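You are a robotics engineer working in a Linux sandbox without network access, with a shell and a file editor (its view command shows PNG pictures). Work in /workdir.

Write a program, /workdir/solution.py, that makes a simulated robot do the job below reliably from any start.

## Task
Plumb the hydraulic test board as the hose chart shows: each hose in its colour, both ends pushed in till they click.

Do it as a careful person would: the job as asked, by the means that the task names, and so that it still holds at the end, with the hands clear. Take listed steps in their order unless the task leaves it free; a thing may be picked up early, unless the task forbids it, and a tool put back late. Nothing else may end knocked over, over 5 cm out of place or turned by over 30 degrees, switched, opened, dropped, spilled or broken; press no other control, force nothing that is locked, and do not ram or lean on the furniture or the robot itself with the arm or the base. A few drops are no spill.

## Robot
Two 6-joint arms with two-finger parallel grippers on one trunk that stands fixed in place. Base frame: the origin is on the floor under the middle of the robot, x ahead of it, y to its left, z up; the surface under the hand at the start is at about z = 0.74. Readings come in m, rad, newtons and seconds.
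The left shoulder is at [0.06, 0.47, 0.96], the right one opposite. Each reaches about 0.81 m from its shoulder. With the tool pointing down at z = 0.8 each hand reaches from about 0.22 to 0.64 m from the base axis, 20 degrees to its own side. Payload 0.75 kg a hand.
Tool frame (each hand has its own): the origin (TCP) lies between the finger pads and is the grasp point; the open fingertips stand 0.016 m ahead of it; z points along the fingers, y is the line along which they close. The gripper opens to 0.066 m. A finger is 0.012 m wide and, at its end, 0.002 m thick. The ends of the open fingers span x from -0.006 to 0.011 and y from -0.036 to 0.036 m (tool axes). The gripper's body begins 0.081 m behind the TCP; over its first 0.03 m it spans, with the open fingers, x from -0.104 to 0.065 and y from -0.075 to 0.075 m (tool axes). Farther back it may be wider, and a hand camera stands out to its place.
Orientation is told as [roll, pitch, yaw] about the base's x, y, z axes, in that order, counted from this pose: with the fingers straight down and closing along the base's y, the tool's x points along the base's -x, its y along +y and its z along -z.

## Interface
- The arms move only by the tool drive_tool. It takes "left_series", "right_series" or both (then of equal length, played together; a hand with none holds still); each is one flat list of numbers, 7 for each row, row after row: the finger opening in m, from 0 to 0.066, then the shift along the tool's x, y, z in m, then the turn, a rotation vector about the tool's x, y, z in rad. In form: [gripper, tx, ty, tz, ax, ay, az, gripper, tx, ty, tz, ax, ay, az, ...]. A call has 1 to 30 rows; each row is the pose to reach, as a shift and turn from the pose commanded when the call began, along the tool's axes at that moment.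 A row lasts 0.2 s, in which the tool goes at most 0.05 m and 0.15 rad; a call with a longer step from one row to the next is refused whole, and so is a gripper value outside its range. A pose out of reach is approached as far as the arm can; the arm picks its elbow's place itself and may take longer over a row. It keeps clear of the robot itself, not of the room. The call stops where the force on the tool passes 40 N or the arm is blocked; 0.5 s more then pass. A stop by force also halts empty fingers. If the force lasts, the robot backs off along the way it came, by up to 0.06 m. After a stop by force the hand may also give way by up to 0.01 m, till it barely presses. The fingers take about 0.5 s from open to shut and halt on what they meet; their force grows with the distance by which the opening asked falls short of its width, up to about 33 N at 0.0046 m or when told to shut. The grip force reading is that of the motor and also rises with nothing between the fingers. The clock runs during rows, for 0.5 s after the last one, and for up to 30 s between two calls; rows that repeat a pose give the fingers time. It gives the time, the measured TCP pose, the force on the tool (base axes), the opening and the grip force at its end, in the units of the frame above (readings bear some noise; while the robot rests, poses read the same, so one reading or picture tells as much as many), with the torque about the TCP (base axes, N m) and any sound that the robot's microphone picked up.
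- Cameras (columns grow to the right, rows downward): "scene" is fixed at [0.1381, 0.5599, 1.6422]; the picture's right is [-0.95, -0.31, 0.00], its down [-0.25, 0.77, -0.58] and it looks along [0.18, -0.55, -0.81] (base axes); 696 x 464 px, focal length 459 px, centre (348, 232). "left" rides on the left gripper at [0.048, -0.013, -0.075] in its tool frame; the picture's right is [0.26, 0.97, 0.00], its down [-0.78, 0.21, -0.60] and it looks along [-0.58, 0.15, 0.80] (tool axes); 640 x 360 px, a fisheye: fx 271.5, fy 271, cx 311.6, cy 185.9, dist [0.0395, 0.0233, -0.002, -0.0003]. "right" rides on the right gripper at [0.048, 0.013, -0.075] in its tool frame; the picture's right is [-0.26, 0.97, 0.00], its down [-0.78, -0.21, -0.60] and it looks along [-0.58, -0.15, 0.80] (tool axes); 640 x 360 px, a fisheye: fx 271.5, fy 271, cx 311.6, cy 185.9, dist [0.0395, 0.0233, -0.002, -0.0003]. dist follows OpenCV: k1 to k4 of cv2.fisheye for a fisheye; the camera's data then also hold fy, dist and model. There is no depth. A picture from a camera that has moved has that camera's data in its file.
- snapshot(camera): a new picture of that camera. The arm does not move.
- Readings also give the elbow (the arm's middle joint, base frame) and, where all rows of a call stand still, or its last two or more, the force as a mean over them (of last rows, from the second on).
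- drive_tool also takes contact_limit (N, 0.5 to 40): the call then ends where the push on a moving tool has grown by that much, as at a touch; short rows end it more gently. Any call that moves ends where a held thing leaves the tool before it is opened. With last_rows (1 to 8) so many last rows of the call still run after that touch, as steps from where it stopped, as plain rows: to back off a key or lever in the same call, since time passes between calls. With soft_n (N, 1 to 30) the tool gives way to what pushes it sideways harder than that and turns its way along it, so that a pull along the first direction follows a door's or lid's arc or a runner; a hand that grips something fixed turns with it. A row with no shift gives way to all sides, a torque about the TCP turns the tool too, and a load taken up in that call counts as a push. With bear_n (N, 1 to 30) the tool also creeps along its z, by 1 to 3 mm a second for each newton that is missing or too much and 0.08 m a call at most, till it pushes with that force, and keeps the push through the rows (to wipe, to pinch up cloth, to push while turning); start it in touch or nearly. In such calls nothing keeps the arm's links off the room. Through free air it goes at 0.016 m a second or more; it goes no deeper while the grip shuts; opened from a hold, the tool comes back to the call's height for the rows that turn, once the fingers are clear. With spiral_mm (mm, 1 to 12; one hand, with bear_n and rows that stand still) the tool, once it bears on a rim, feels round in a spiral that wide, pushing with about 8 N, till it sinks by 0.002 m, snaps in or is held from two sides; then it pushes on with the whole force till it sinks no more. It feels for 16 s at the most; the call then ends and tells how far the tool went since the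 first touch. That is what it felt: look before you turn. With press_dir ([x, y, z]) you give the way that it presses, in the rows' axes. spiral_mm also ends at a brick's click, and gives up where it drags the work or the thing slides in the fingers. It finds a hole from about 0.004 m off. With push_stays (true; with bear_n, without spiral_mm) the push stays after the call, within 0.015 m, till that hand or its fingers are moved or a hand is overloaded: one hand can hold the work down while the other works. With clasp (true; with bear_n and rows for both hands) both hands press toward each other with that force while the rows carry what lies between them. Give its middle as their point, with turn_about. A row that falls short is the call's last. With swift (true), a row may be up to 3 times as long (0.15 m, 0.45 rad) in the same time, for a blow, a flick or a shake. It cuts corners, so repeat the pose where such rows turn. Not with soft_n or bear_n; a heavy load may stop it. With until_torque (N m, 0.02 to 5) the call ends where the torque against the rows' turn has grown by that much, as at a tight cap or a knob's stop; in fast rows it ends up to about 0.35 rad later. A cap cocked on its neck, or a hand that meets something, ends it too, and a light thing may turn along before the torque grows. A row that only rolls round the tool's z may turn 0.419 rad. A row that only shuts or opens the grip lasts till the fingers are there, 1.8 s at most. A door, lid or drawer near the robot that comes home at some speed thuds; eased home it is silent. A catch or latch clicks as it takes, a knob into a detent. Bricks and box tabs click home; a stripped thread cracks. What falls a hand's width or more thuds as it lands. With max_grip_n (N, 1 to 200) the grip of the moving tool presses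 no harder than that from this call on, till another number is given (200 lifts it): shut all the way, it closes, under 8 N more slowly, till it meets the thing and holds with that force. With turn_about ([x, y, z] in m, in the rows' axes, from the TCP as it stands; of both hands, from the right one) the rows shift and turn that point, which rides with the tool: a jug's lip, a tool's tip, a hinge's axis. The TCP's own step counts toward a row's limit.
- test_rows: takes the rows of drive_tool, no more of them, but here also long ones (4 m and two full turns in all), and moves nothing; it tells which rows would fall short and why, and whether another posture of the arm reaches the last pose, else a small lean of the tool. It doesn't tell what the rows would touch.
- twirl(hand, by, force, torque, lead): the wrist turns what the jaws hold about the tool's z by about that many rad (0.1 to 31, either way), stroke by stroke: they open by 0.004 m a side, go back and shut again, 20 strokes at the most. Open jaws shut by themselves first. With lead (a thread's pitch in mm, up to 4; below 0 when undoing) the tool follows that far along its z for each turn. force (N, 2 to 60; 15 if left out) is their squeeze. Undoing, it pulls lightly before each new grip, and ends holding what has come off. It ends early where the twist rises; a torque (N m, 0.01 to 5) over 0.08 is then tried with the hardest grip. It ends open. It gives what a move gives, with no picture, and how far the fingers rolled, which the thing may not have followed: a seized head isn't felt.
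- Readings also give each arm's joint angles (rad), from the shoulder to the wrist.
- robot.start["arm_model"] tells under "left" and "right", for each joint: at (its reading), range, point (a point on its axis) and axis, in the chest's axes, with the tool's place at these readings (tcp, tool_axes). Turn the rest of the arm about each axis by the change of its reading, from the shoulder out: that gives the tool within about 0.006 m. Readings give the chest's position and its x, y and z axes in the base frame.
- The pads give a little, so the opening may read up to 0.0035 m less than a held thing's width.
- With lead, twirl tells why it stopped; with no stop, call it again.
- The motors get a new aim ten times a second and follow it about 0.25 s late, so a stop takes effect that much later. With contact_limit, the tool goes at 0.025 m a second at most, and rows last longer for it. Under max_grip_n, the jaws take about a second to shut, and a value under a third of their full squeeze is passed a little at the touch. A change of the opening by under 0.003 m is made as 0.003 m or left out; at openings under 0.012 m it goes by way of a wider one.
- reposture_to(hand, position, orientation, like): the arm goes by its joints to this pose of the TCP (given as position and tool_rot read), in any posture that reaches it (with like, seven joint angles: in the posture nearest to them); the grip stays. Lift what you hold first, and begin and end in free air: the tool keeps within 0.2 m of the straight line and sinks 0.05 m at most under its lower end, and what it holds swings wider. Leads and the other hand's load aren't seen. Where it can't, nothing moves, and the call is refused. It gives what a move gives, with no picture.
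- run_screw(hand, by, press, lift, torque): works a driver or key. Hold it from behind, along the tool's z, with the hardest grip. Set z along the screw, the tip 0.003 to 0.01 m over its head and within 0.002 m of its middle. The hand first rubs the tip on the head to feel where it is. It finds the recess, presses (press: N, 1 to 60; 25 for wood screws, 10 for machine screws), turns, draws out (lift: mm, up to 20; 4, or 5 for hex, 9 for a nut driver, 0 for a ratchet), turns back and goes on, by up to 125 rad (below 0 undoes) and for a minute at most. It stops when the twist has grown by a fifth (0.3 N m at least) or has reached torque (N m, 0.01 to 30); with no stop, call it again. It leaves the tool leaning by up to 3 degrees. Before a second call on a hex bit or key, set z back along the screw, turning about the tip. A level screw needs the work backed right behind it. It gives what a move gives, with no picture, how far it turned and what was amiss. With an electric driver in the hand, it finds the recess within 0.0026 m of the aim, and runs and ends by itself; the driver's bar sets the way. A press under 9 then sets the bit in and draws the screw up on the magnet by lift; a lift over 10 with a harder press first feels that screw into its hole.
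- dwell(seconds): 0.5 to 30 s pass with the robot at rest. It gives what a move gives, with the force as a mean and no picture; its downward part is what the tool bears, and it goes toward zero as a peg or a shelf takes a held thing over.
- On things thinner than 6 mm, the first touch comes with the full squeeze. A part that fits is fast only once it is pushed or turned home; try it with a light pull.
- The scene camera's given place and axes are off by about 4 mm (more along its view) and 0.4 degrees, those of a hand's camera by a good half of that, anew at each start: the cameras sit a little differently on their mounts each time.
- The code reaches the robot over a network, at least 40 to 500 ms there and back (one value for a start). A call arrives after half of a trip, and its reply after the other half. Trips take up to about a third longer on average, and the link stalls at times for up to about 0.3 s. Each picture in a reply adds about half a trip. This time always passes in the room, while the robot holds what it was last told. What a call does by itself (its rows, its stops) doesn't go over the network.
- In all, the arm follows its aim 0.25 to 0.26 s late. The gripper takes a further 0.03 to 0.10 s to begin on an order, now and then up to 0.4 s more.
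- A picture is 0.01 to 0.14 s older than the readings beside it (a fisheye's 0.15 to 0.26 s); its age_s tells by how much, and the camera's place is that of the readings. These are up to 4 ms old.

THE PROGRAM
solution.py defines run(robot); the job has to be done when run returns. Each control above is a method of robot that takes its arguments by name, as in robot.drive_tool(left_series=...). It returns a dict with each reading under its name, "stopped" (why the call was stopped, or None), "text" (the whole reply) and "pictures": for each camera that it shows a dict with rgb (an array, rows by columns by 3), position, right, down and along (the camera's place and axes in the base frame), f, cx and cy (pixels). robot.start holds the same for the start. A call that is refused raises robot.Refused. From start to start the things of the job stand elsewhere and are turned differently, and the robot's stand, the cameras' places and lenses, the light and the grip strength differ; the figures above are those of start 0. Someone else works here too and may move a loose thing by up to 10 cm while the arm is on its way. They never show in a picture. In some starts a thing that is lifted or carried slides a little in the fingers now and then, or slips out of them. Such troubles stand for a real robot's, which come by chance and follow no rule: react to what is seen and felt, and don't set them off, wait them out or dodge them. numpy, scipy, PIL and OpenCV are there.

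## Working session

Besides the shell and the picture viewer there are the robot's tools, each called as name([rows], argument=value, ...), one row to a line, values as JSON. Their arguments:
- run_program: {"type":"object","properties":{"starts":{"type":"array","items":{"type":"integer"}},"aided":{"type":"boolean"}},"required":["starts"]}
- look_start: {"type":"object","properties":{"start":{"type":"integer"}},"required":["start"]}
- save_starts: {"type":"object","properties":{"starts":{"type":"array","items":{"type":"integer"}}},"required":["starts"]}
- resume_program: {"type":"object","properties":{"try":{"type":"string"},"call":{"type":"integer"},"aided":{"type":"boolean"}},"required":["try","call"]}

Start 0 reads:
t: 0.0
left_position: [0.3438, 0.0769, 1.0149]
left_tool_rot: [0.014, 0.01, -0.005]
left_ft_force: [0.0, 0.4, -0.1]
left_torque: [-0.01, -0.02, 0.01]
left_gripper_width: 0.0661
left_grip_force: 0.0
left_joint angles: [0.946, 0.468, 0.0, 1.056, 0.002, 1.634, 0.939]
left_elbow: [0.1699, 0.317, 1.2008]
right_position: [0.3465, -0.2332, 1.0823]
right_tool_rot: [-0.011, 0.012, 0.002]
right_ft_force: [0.4, -0.4, 0.1]
right_torque: [0.02, -0.01, 0.01]
right_gripper_width: 0.0661
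right_grip_force: 0.0
right_joint angles: [0.691, 0.056, 0.0, 1.429, 0.0, 1.674, 0.688]
right_elbow: [0.1191, -0.4219, 1.2561]
chest position: [-0.0001, 0.0001, 0.96]
chest axes: [[1.0, 0.0, 0.0], [0.0, 1.0, 0.0], [0.0, 0.0, 1.0]]
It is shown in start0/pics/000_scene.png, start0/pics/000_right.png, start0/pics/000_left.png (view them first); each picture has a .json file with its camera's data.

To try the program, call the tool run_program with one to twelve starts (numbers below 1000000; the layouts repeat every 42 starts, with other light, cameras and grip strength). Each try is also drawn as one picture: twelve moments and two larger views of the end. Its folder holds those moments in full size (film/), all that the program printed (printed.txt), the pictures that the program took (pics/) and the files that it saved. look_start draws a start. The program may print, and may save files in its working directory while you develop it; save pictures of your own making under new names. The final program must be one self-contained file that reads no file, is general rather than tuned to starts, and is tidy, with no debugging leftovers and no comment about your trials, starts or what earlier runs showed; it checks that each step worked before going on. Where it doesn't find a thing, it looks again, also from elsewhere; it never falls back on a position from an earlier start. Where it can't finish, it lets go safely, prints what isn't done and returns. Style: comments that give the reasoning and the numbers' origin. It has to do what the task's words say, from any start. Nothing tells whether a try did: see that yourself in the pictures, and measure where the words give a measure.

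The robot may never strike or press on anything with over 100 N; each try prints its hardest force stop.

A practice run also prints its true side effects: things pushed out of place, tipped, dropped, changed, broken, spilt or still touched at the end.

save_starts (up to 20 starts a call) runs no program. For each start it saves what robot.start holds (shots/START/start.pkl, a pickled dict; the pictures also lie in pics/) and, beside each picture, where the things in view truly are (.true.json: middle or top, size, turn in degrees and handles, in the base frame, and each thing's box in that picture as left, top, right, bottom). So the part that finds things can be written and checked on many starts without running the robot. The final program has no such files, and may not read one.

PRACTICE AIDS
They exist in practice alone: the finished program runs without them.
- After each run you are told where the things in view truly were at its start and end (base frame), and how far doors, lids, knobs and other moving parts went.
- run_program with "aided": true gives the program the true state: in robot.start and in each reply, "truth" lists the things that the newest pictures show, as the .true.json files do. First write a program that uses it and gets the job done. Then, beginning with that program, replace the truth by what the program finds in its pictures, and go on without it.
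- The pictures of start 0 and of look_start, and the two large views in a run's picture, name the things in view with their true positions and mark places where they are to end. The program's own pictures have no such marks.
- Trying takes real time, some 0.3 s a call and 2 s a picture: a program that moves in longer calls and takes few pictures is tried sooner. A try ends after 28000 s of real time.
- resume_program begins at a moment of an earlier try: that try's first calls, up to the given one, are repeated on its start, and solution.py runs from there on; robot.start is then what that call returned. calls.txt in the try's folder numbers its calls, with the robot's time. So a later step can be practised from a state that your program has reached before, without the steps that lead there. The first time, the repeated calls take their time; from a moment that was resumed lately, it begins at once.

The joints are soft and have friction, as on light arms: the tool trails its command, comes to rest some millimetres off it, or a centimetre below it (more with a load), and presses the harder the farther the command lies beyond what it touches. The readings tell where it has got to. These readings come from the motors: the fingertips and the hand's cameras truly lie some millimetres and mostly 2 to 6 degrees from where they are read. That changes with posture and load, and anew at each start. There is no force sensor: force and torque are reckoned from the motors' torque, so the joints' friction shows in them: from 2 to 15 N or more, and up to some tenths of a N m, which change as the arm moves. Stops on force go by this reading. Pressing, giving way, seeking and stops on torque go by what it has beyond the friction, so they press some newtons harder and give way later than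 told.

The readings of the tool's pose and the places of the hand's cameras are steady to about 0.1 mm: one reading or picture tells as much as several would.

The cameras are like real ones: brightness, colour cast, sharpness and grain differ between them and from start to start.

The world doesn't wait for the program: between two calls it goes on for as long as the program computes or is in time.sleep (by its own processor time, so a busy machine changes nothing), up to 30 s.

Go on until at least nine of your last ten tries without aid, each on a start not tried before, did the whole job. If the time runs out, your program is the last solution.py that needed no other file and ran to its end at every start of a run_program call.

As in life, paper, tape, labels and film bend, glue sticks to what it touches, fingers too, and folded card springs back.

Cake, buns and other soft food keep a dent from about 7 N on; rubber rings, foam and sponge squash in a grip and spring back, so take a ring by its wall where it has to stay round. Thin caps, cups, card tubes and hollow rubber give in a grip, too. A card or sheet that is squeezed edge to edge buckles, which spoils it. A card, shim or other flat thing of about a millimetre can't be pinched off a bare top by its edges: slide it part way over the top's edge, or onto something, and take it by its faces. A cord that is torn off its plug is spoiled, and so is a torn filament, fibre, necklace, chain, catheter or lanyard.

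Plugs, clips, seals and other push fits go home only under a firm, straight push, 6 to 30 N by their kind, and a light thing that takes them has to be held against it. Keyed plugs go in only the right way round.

```bash
cd /workdir; ls -laR . | head -50; cat start0/pics/*.json; nproc; free -g; python3 -V; pip list 2>/dev/null
```

```text
.:
total 16
drwxr-xr-x  4 agent agent 4096 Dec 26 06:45 .
drwxr-xr-x 22 root  root  4096 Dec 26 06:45 ..
drwxr-xr-x  2 agent agent 4096 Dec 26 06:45 pics
drwxr-xr-x  3 agent agent 4096 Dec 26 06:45 start0

./pics:
total 8
drwxr-xr-x 2 agent agent 4096 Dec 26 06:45 .
drwxr-xr-x 4 agent agent 4096 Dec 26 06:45 ..

./start0:
total 12
drwxr-xr-x 3 agent agent 4096 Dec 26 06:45 .
drwxr-xr-x 4 agent agent 4096 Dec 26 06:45 ..
drwxr-xr-x 2 agent agent 4096 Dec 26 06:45 pics

./start0/pics:
total 1236
drwxr-xr-x 2 agent agent   4096 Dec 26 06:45 .
drwxr-xr-x 3 agent agent   4096 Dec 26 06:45 ..
-rw-r--r-- 1 agent agent    274 Jan  1  1970 000_left.json
-rw-r--r-- 1 agent agent 338072 Jan  1  1970 000_left.png
-rw-r--r-- 1 agent agent    276 Jan  1  1970 000_right.json
-rw-r--r-- 1 agent agent 395364 Jan  1  1970 000_right.png
-rw-r--r-- 1 agent agent    199 Jan  1  1970 000_scene.json
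-rw-r--r-- 1 agent agent 506506 Jan  1  1970 000_scene.png
{"position": [0.2966, 0.0635, 1.0898], "right": [-0.2508, 0.9679, 0.0154], "down": [0.7818, 0.1932, 0.5929], "along": [0.5709, 0.1607, -0.8051], "f": 271.5, "cx": 311.6, "cy": 185.9, "fy": 271.0, "dist": [0.0395, 0.0233, -0.002, -0.0003], "model": "fisheye", "age_s": 0.231}{"position": [0.2997, -0.2194, 1.1581], "right": [0.2541, 0.9671, -0.0119], "down": [0.7819, -0.1982, 0.591], "along": [0.5692, -0.1595, -0.8066], "f": 271.5, "cx": 311.6, "cy": 185.9, "fy": 271.0, "dist": [0.0395, 0.0233, -0.002, -0.0003], "model": "fisheye", "age_s": 0.156}{"position": [0.1381, 0.5599, 1.6422], "right": [-0.9506, -0.3104, 0.0], "down": [-0.2522, 0.7725, -0.5828], "along": [0.1809, -0.5541, -0.8126], "f": 458.9, "cx": 348.0, "cy": 232.0, "age_s": 0.027}2
               total        used        free      shared  buff/cache   available
Mem:               3           0           3           0           0           3
Swap:              0           0           0
Python 3.13.15
```

View /workdir/start0/pics/000_scene.png

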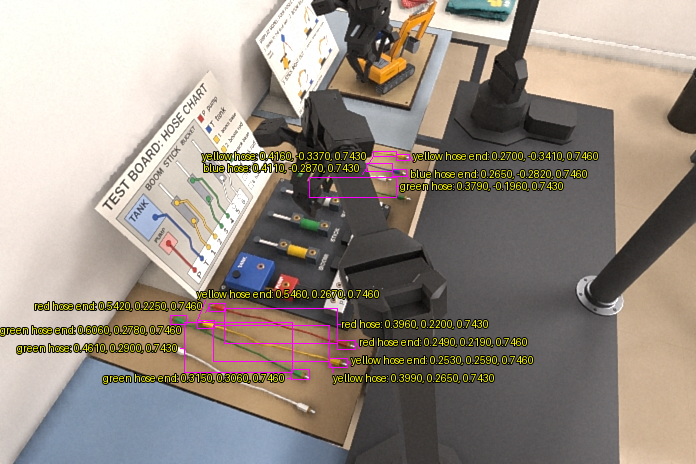

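View /workdir/start0/pics/000_right.png

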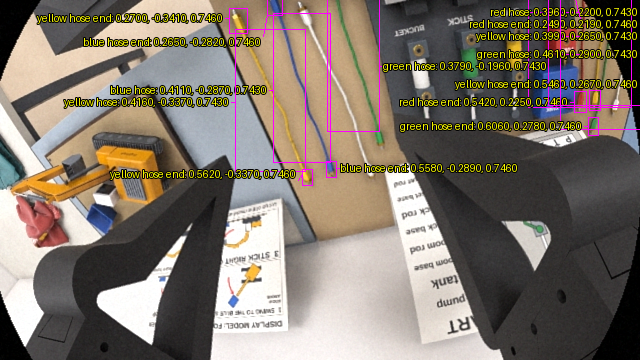

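View /workdir/start0/pics/000_left.png

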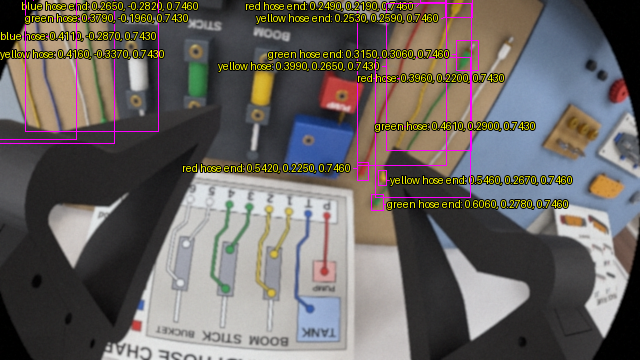

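save_starts(starts=[0,1,2,3,4,5,6,7,8,9,10,11,12,13,14,15,16,17,18,19])

```text
shots/0: start.pkl, pics/000_scene.true.json, pics/000_right.true.json, pics/000_left.true.json
shots/1: start.pkl, pics/000_scene.true.json, pics/000_right.true.json, pics/000_left.true.json
shots/2: start.pkl, pics/000_scene.true.json, pics/000_right.true.json, pics/000_left.true.json
shots/3: start.pkl, pics/000_scene.true.json, pics/000_right.true.json, pics/000_left.true.json
shots/4: start.pkl, pics/000_scene.true.json, pics/000_right.true.json, pics/000_left.true.json
shots/5: start.pkl, pics/000_scene.true.json, pics/000_right.true.json, pics/000_left.true.json
shots/6: start.pkl, pics/000_scene.true.json, pics/000_right.true.json, pics/000_left.true.json
shots/7: start.pkl, pics/000_scene.true.json, pics/000_right.true.json, pics/000_left.true.json
shots/8: start.pkl, pics/000_scene.true.json, pics/000_right.true.json, pics/000_left.true.json
shots/9: start.pkl, pics/000_scene.true.json, pics/000_right.true.json, pics/000_left.true.json
shots/10: start.pkl, pics/000_scene.true.json, pics/000_right.true.json, pics/000_left.true.json
shots/11: start.pkl, pics/000_scene.true.json, pics/000_right.true.json, pics/000_left.true.json
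shots/12: start.pkl, pics/000_scene.true.json, pics/000_right.true.json, pics/000_left.true.json
shots/13: start.pkl, pics/000_scene.true.json, pics/000_right.true.json, pics/000_left.true.json
shots/14: start.pkl, pics/000_scene.true.json, pics/000_right.true.json, pics/000_left.true.json
shots/15: start.pkl, pics/000_scene.true.json, pics/000_right.true.json, pics/000_left.true.json
shots/16: start.pkl, pics/000_scene.true.json, pics/000_right.true.json, pics/000_left.true.json
shots/17: start.pkl, pics/000_scene.true.json, pics/000_right.true.json, pics/000_left.true.json
shots/18: start.pkl, pics/000_scene.true.json, pics/000_right.true.json, pics/000_left.true.json
shots/19: start.pkl, pics/000_scene.true.json, pics/000_right.true.json, pics/000_left.true.json
```

```bash
cd /workdir; python3 -c "
import pickle,json,numpy as np
s=pickle.load(open('shots/0/start.pkl','rb'))
for k,v in s.items():
    if k=='pictures':
        for c,p in v.items():
            print(c,{a:(b if a!='rgb' else b.shape) for a,b in p.items()})
    else: print(k,v)
"; cat shots/0/pics/000_scene.true.json; echo; cat shots/0/pics/000_left.true.json
```

```text
stopped None
text t: 0.0
left_position: [0.3438, 0.0769, 1.0149]
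left_tool_rot: [0.014, 0.01, -0.005]
left_ft_force: [0.0, 0.4, -0.1]
left_torque: [-0.01, -0.02, 0.01]
left_gripper_width: 0.0661
left_grip_force: 0.0
left_joint angles: [0.946, 0.468, 0.0, 1.056, 0.002, 1.634, 0.939]
left_elbow: [0.1699, 0.317, 1.2008]
right_position: [0.3465, -0.2332, 1.0823]
right_tool_rot: [-0.011, 0.012, 0.002]
right_ft_force: [0.4, -0.4, 0.1]
right_torque: [0.02, -0.01, 0.01]
right_gripper_width: 0.0661
right_grip_force: 0.0
right_joint angles: [0.691, 0.056, 0.0, 1.429, 0.0, 1.674, 0.688]
right_elbow: [0.1191, -0.4219, 1.2561]
chest position: [-0.0001, 0.0001, 0.96]
chest axes: [[1.0, 0.0, 0.0], [0.0, 1.0, 0.0], [0.0, 0.0, 1.0]]
t 0.0
left_position [0.3438, 0.0769, 1.0149]
left_tool_rot [0.014, 0.01, -0.005]
left_ft_force [0.0, 0.4, -0.1]
left_torque [-0.01, -0.02, 0.01]
left_gripper_width 0.0661
left_grip_force 0.0
left_joint angles [0.946, 0.468, 0.0, 1.056, 0.002, 1.634, 0.939]
left_elbow [0.1699, 0.317, 1.2008]
right_position [0.3465, -0.2332, 1.0823]
right_tool_rot [-0.011, 0.012, 0.002]
right_ft_force [0.4, -0.4, 0.1]
right_torque [0.02, -0.01, 0.01]
right_gripper_width 0.0661
right_grip_force 0.0
right_joint angles [0.691, 0.056, 0.0, 1.429, 0.0, 1.674, 0.688]
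right_elbow [0.1191, -0.4219, 1.2561]
chest position [-0.0001, 0.0001, 0.96]
chest axes [[1.0, 0.0, 0.0], [0.0, 1.0, 0.0], [0.0, 0.0, 1.0]]
scene {'position': array([0.1381, 0.5599, 1.6422]), 'right': array([-0.9506, -0.3104,  0.    ]), 'down': array([-0.2522,  0.7725, -0.5828]), 'along': array([ 0.1809, -0.5541, -0.8126]), 'f': 458.9, 'cx': 348.0, 'cy': 232.0, 'age_s': 0.027, 'rgb': (464, 696, 3)}
right {'position': array([ 0.2997, -0.2194,  1.1581]), 'right': array([ 0.2541,  0.9671, -0.0119]), 'down': array([ 0.7819, -0.1982,  0.591 ]), 'along': array([ 0.5692, -0.1595, -0.8066]), 'f': 271.5, 'cx': 311.6, 'cy': 185.9, 'fy': 271.0, 'dist': array([ 0.0395,  0.0233, -0.002 , -0.0003]), 'model': 'fisheye', 'age_s': 0.156, 'rgb': (360, 640, 3)}
left {'position': array([0.2966, 0.0635, 1.0898]), 'right': array([-0.2508,  0.9679,  0.0154]), 'down': array([0.7818, 0.1932, 0.5929]), 'along': array([ 0.5709,  0.1607, -0.8051]), 'f': 271.5, 'cx': 311.6, 'cy': 185.9, 'fy': 271.0, 'dist': array([ 0.0395,  0.0233, -0.002 , -0.0003]), 'model': 'fisheye', 'age_s': 0.231, 'rgb': (360, 640, 3)}
arm_model {'left': {'at': [0.94544, 0.46862, 0.0, 1.05592, 0.00087, 1.63398, 0.93969], 'range': [[-3.05433, 3.05433], [-1.81514, 1.22173], [0.0, 0.0], [0.03491, 3.10669], [-3.05433, 3.05433], [-1.8326, 2.19911], [-3.05433, 3.05433]], 'point': [[0.06, 0.47, -0.0481], [0.06, 0.47, 0.0], [0.06, 0.47, 0.0], [0.1704, 0.3171, 0.2408], [0.2874, 0.1551, 0.25], [0.3459, 0.0741, 0.2546], [0.3448, 0.0755, 0.1499]], 'axis': [[0.0, 0.0, -1.0], [0.8107, 0.5854, 0.0], [0.0, 0.0, 0.0], [0.8107, 0.5854, 0.0], [-0.5848, 0.8098, -0.0462], [0.8107, 0.5854, -0.0009], [0.0107, -0.0132, 0.9999]], 'slides': [False, False, False, False, False, False, False], 'tcp': [0.3438, 0.0768, 0.0549], 'tool_axes': [[-0.9999, 0.0049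, 0.01], [0.0051, 0.9999, 0.0132], [-0.0099, 0.0132, -0.9999]]}, 'right': {'at': [0.6908, 0.05515, 0.0, 1.42942, -0.00017, 1.6729, 0.68749], 'range': [[-3.05433, 3.05433], [-1.81514, 1.22173], [0.0, 0.0], [0.03491, 3.10669], [-3.05433, 3.05433], [-1.8326, 2.19911], [-3.05433, 3.05433]], 'point': [[0.06, -0.47, -0.048], [0.06, -0.47, 0.0], [0.06, -0.47, 0.0], [0.1186, -0.4216, 0.2963], [0.2721, -0.2946, 0.3135], [0.3489, -0.2311, 0.3221], [0.3476, -0.2322, 0.2174]], 'axis': [[0.0, 0.0, 1.0], [-0.6372, 0.7707, 0.0], [0.0, 0.0, 0.0], [-0.6372, 0.7707, 0.0], [0.7679, 0.6348, 0.0861], [-0.6372, 0.7707, -0.0001], [-0.0122, -0.0102, -0.9999]], 'slides': [False, False, False, False, False, False, False], 'tcp': [0.3466, -0.2332, 0.1224], 'tool_axes': [[-0.9999, -0.0025, 0.0114], [-0.0026, 0.9999, -0.0102], [-0.0114, -0.0102, -0.9999]]}}
{"time_s": 0.0, "things": [{"name": "red hose", "centre": [0.396, 0.22, 0.743], "corners": [[0.267, 0.219, 0.746], [0.267, 0.219, 0.746], [0.524, 0.225, 0.746], [0.524, 0.225, 0.746]], "top_z": 0.746, "box": [224, 308, 337, 343]}, {"name": "red hose end", "centre": [0.249, 0.219, 0.746], "size": [0.012, 0.014, 0.036], "yaw": -89.0, "tilt": 90, "foot_top_z": [0.737, 0.755], "box": [337, 340, 355, 349]}, {"name": "red hose end", "centre": [0.542, 0.225, 0.746], "size": [0.012, 0.014, 0.036], "yaw": -89.0, "tilt": 90, "foot_top_z": [0.737, 0.755], "box": [209, 303, 225, 311]}, {"name": "blue hose", "centre": [0.411, -0.287, 0.743], "corners": [[0.283, -0.282, 0.746], [0.54, -0.289, 0.746], [0.54, -0.289, 0.746], [0.283, -0.282, 0.746]], "top_z": 0.746, "box": [366, 163, 392, 171]}, {"name": "blue hose end", "centre": [0.265, -0.282, 0.746], "size": [0.012, 0.014, 0.036], "yaw": -91.0, "tilt": 90, "foot_top_z": [0.737, 0.755], "box": [392, 169, 406,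 176]}, {"name": "blue hose end", "centre": [0.558, -0.289, 0.746], "size": [0.012, 0.014, 0.036], "yaw": -91.0, "tilt": 90, "foot_top_z": [0.737, 0.755]}, {"name": "yellow hose", "centre": [0.399, 0.265, 0.743], "corners": [[0.27, 0.26, 0.746], [0.27, 0.26, 0.746], [0.528, 0.267, 0.746], [0.528, 0.267, 0.746]], "top_z": 0.746, "box": [213, 325, 329, 361]}, {"name": "yellow hose end", "centre": [0.253, 0.259, 0.746], "size": [0.012, 0.014, 0.036], "yaw": -89.0, "tilt": 90, "foot_top_z": [0.737, 0.755], "box": [329, 358, 347, 367]}, {"name": "yellow hose end", "centre": [0.546, 0.267, 0.746], "size": [0.012, 0.014, 0.036], "yaw": -88.0, "tilt": 90, "foot_top_z": [0.737, 0.755], "box": [197, 320, 214, 328]}, {"name": "yellow hose", "centre": [0.416, -0.337, 0.743], "corners": [[0.287, -0.34, 0.746], [0.287, -0.34, 0.746], [0.545, -0.337, 0.746], [0.545, -0.337, 0.746]], "top_z": 0.746, "box": [373, 151, 396, 156]}, {"name": "yellow hose end", "centre": [0.27, -0.341, 0.746], "size": [0.012, 0.014, 0.036], "yaw": -89.0, "tilt": 90, "foot_top_z": [0.737, 0.755], "box": [396, 154, 409, 160]}, {"name": "yellow hose end", "centre": [0.562, -0.337, 0.746], "size": [0.012, 0.014, 0.036], "yaw": -89.0, "tilt": 90, "foot_top_z": [0.737, 0.755]}, {"name": "green hose", "centre": [0.461, 0.29, 0.743], "corners": [[0.332, 0.304, 0.746], [0.589, 0.279, 0.746], [0.589, 0.279, 0.746], [0.332, 0.304, 0.746]], "top_z": 0.746, "box": [184, 322, 292, 372]}, {"name": "green hose end", "centre": [0.315, 0.306, 0.746], "size": [0.012, 0.014, 0.036], "yaw": -96.0, "tilt": 90, "foot_top_z": [0.737, 0.755], "box": [291, 369, 309, 379]}, {"name": "green hose end", "centre": [0.606, 0.278, 0.746], "size": [0.012, 0.014, 0.036], "yaw": -96.0, "tilt": 90, "foot_top_z": [0.737, 0.755], "box": [170, 315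, 186, 324]}, {"name": "green hose", "centre": [0.379, -0.196, 0.743], "corners": [[0.25, -0.198, 0.746], [0.25, -0.198, 0.746], [0.508, -0.192, 0.746], [0.508, -0.192, 0.746]], "top_z": 0.746, "box": [309, 177, 396, 197]}]}
{"time_s": 0.0, "things": [{"name": "red hose", "centre": [0.396, 0.22, 0.743], "corners": [[0.267, 0.219, 0.746], [0.267, 0.219, 0.746], [0.524, 0.225, 0.746], [0.524, 0.225, 0.746]], "top_z": 0.746, "box": [357, -10, 446, 165]}, {"name": "red hose end", "centre": [0.249, 0.219, 0.746], "size": [0.012, 0.014, 0.036], "yaw": -89.0, "tilt": 90, "foot_top_z": [0.737, 0.755], "box": [420, -33, 446, 2]}, {"name": "red hose end", "centre": [0.542, 0.225, 0.746], "size": [0.012, 0.014, 0.036], "yaw": -89.0, "tilt": 90, "foot_top_z": [0.737, 0.755], "box": [357, 162, 368, 180]}, {"name": "blue hose", "centre": [0.411, -0.287, 0.743], "corners": [[0.283, -0.282, 0.746], [0.54, -0.289, 0.746], [0.54, -0.289, 0.746], [0.283, -0.282, 0.746]], "top_z": 0.746, "box": [-15, -74, 114, 143]}, {"name": "blue hose end", "centre": [0.265, -0.282, 0.746], "size": [0.012, 0.014, 0.036], "yaw": -91.0, "tilt": 90, "foot_top_z": [0.737, 0.755], "box": [21, -65, 46, -30]}, {"name": "blue hose end", "centre": [0.558, -0.289, 0.746], "size": [0.012, 0.014, 0.036], "yaw": -91.0, "tilt": 90, "foot_top_z": [0.737, 0.755]}, {"name": "yellow hose", "centre": [0.399, 0.265, 0.743], "corners": [[0.27, 0.26, 0.746], [0.27, 0.26, 0.746], [0.528, 0.267, 0.746], [0.528, 0.267, 0.746]], "top_z": 0.746, "box": [386, 3, 471, 150]}, {"name": "yellow hose end", "centre": [0.253, 0.259, 0.746], "size": [0.012, 0.014, 0.036], "yaw": -89.0, "tilt": 90, "foot_top_z": [0.737, 0.755], "box": [445, -17, 472, 17]}, {"name": "yellow hose end", "centre": [0.546, 0.267, 0.746], "size": [0.012, 0.014, 0.036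], "yaw": -88.0, "tilt": 90, "foot_top_z": [0.737, 0.755], "box": [378, 170, 386, 185]}, {"name": "yellow hose", "centre": [0.416, -0.337, 0.743], "corners": [[0.287, -0.34, 0.746], [0.287, -0.34, 0.746], [0.545, -0.337, 0.746], [0.545, -0.337, 0.746]], "top_z": 0.746, "box": [-20, -30, 76, 139]}, {"name": "yellow hose end", "centre": [0.27, -0.341, 0.746], "size": [0.012, 0.014, 0.036], "yaw": -89.0, "tilt": 90, "foot_top_z": [0.737, 0.755]}, {"name": "yellow hose end", "centre": [0.562, -0.337, 0.746], "size": [0.012, 0.014, 0.036], "yaw": -89.0, "tilt": 90, "foot_top_z": [0.737, 0.755]}, {"name": "green hose", "centre": [0.461, 0.29, 0.743], "corners": [[0.332, 0.304, 0.746], [0.589, 0.279, 0.746], [0.589, 0.279, 0.746], [0.332, 0.304, 0.746]], "top_z": 0.746, "box": [375, 57, 470, 197]}, {"name": "green hose end", "centre": [0.315, 0.306, 0.746], "size": [0.012, 0.014, 0.036], "yaw": -96.0, "tilt": 90, "foot_top_z": [0.737, 0.755], "box": [456, 40, 478, 70]}, {"name": "green hose end", "centre": [0.606, 0.278, 0.746], "size": [0.012, 0.014, 0.036], "yaw": -96.0, "tilt": 90, "foot_top_z": [0.737, 0.755], "box": [371, 194, 383, 210]}, {"name": "green hose", "centre": [0.379, -0.196, 0.743], "corners": [[0.25, -0.198, 0.746], [0.25, -0.198, 0.746], [0.508, -0.192, 0.746], [0.508, -0.192, 0.746]], "top_z": 0.746, "box": [25, -97, 158, 131]}]}
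```

```bash
cd /workdir; mkdir -p v; python3 -c "
from PIL import Image
im=Image.open('shots/0/pics/000_scene.png'); im.crop((80,50,460,440)).resize((1330,1365),Image.LANCZOS).save('v/a.png')
im=Image.open('shots/0/pics/000_left.png'); im.resize((1600,900),Image.LANCZOS).save('v/b.png')
"
```

```text
(no output)
```

View /workdir/v/a.png

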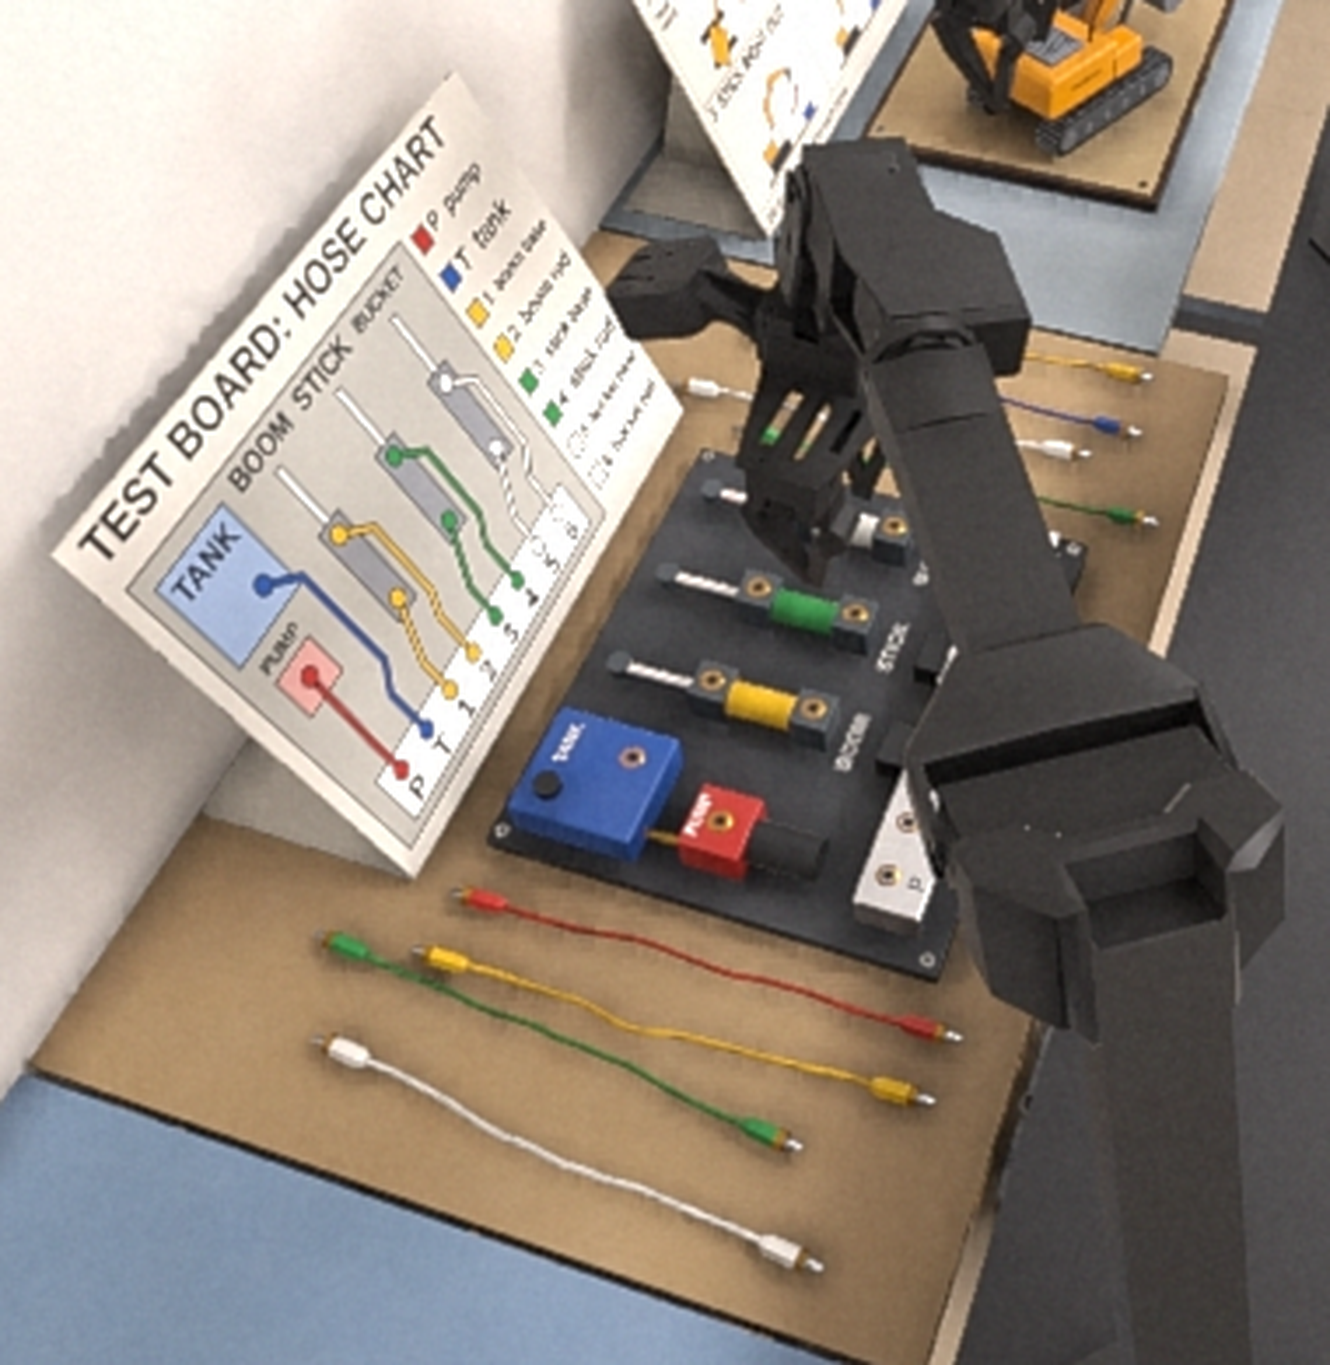

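View /workdir/v/b.png

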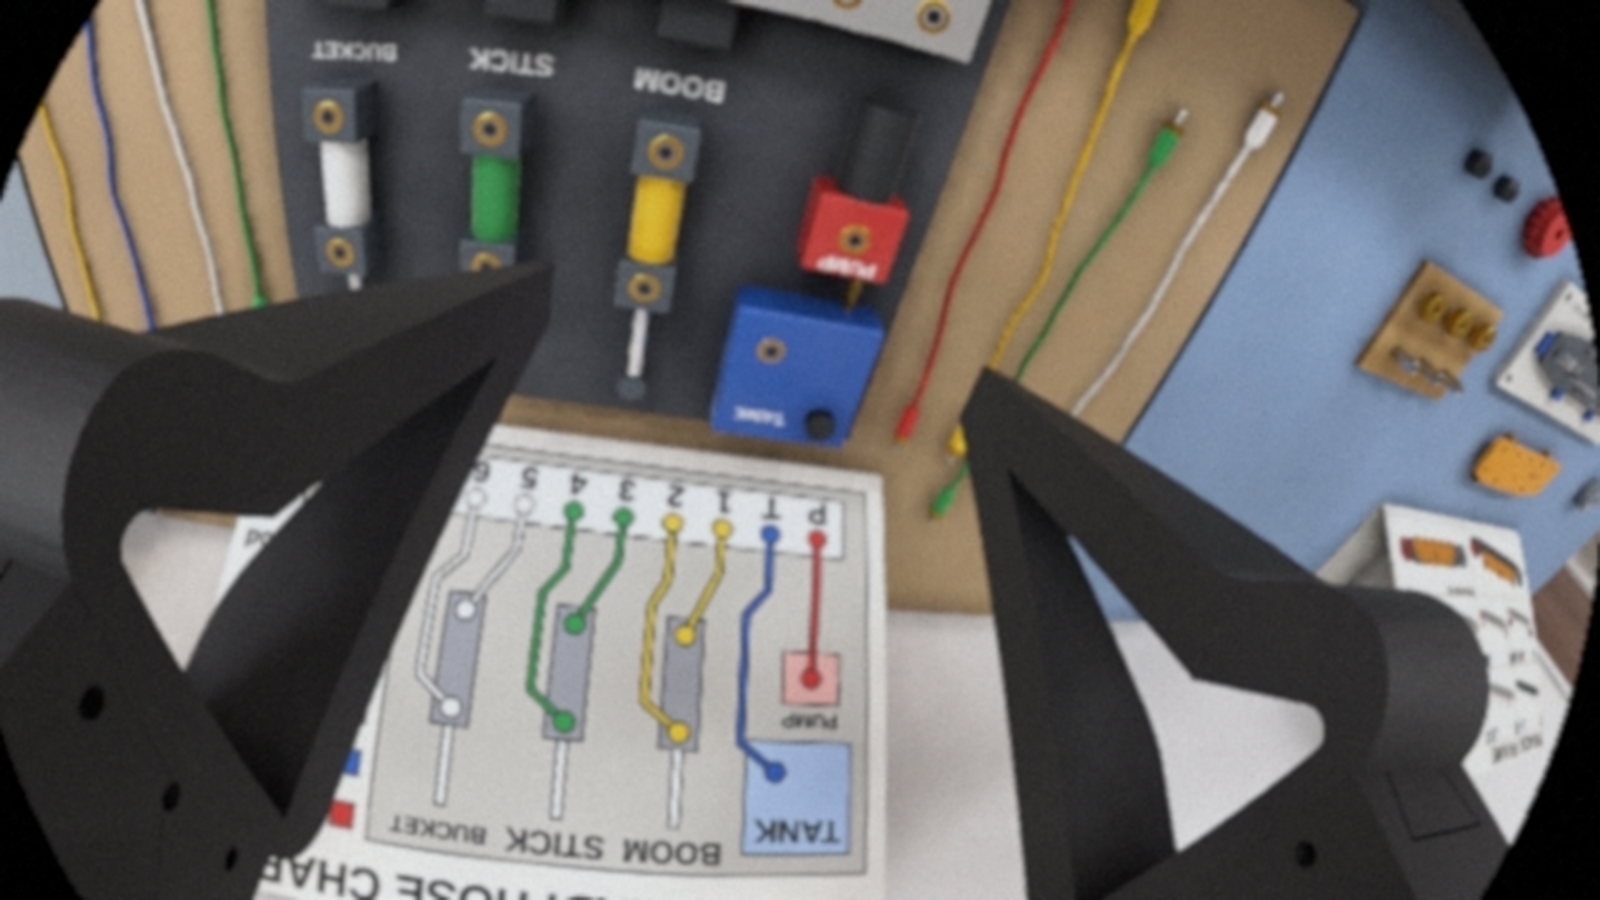

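```bash
cd /workdir; python3 -c "
from PIL import Image
for k,rng in enumerate([range(1,7),range(7,13),range(13,19)]):
    W=Image.new('RGB',(696*3,464*2))
    W=Image.new('RGB',(620*3,700*2))
    for i,s in enumerate(rng):
        im=Image.open(f'shots/{s}/pics/000_scene.png').crop((70,30,454,464)).resize((620,700),Image.LANCZOS)
        W.paste(im,((i%3)*620,(i//3)*700))
    W.save(f'v/m{k}.png')
"
```

```text
(no output)
```

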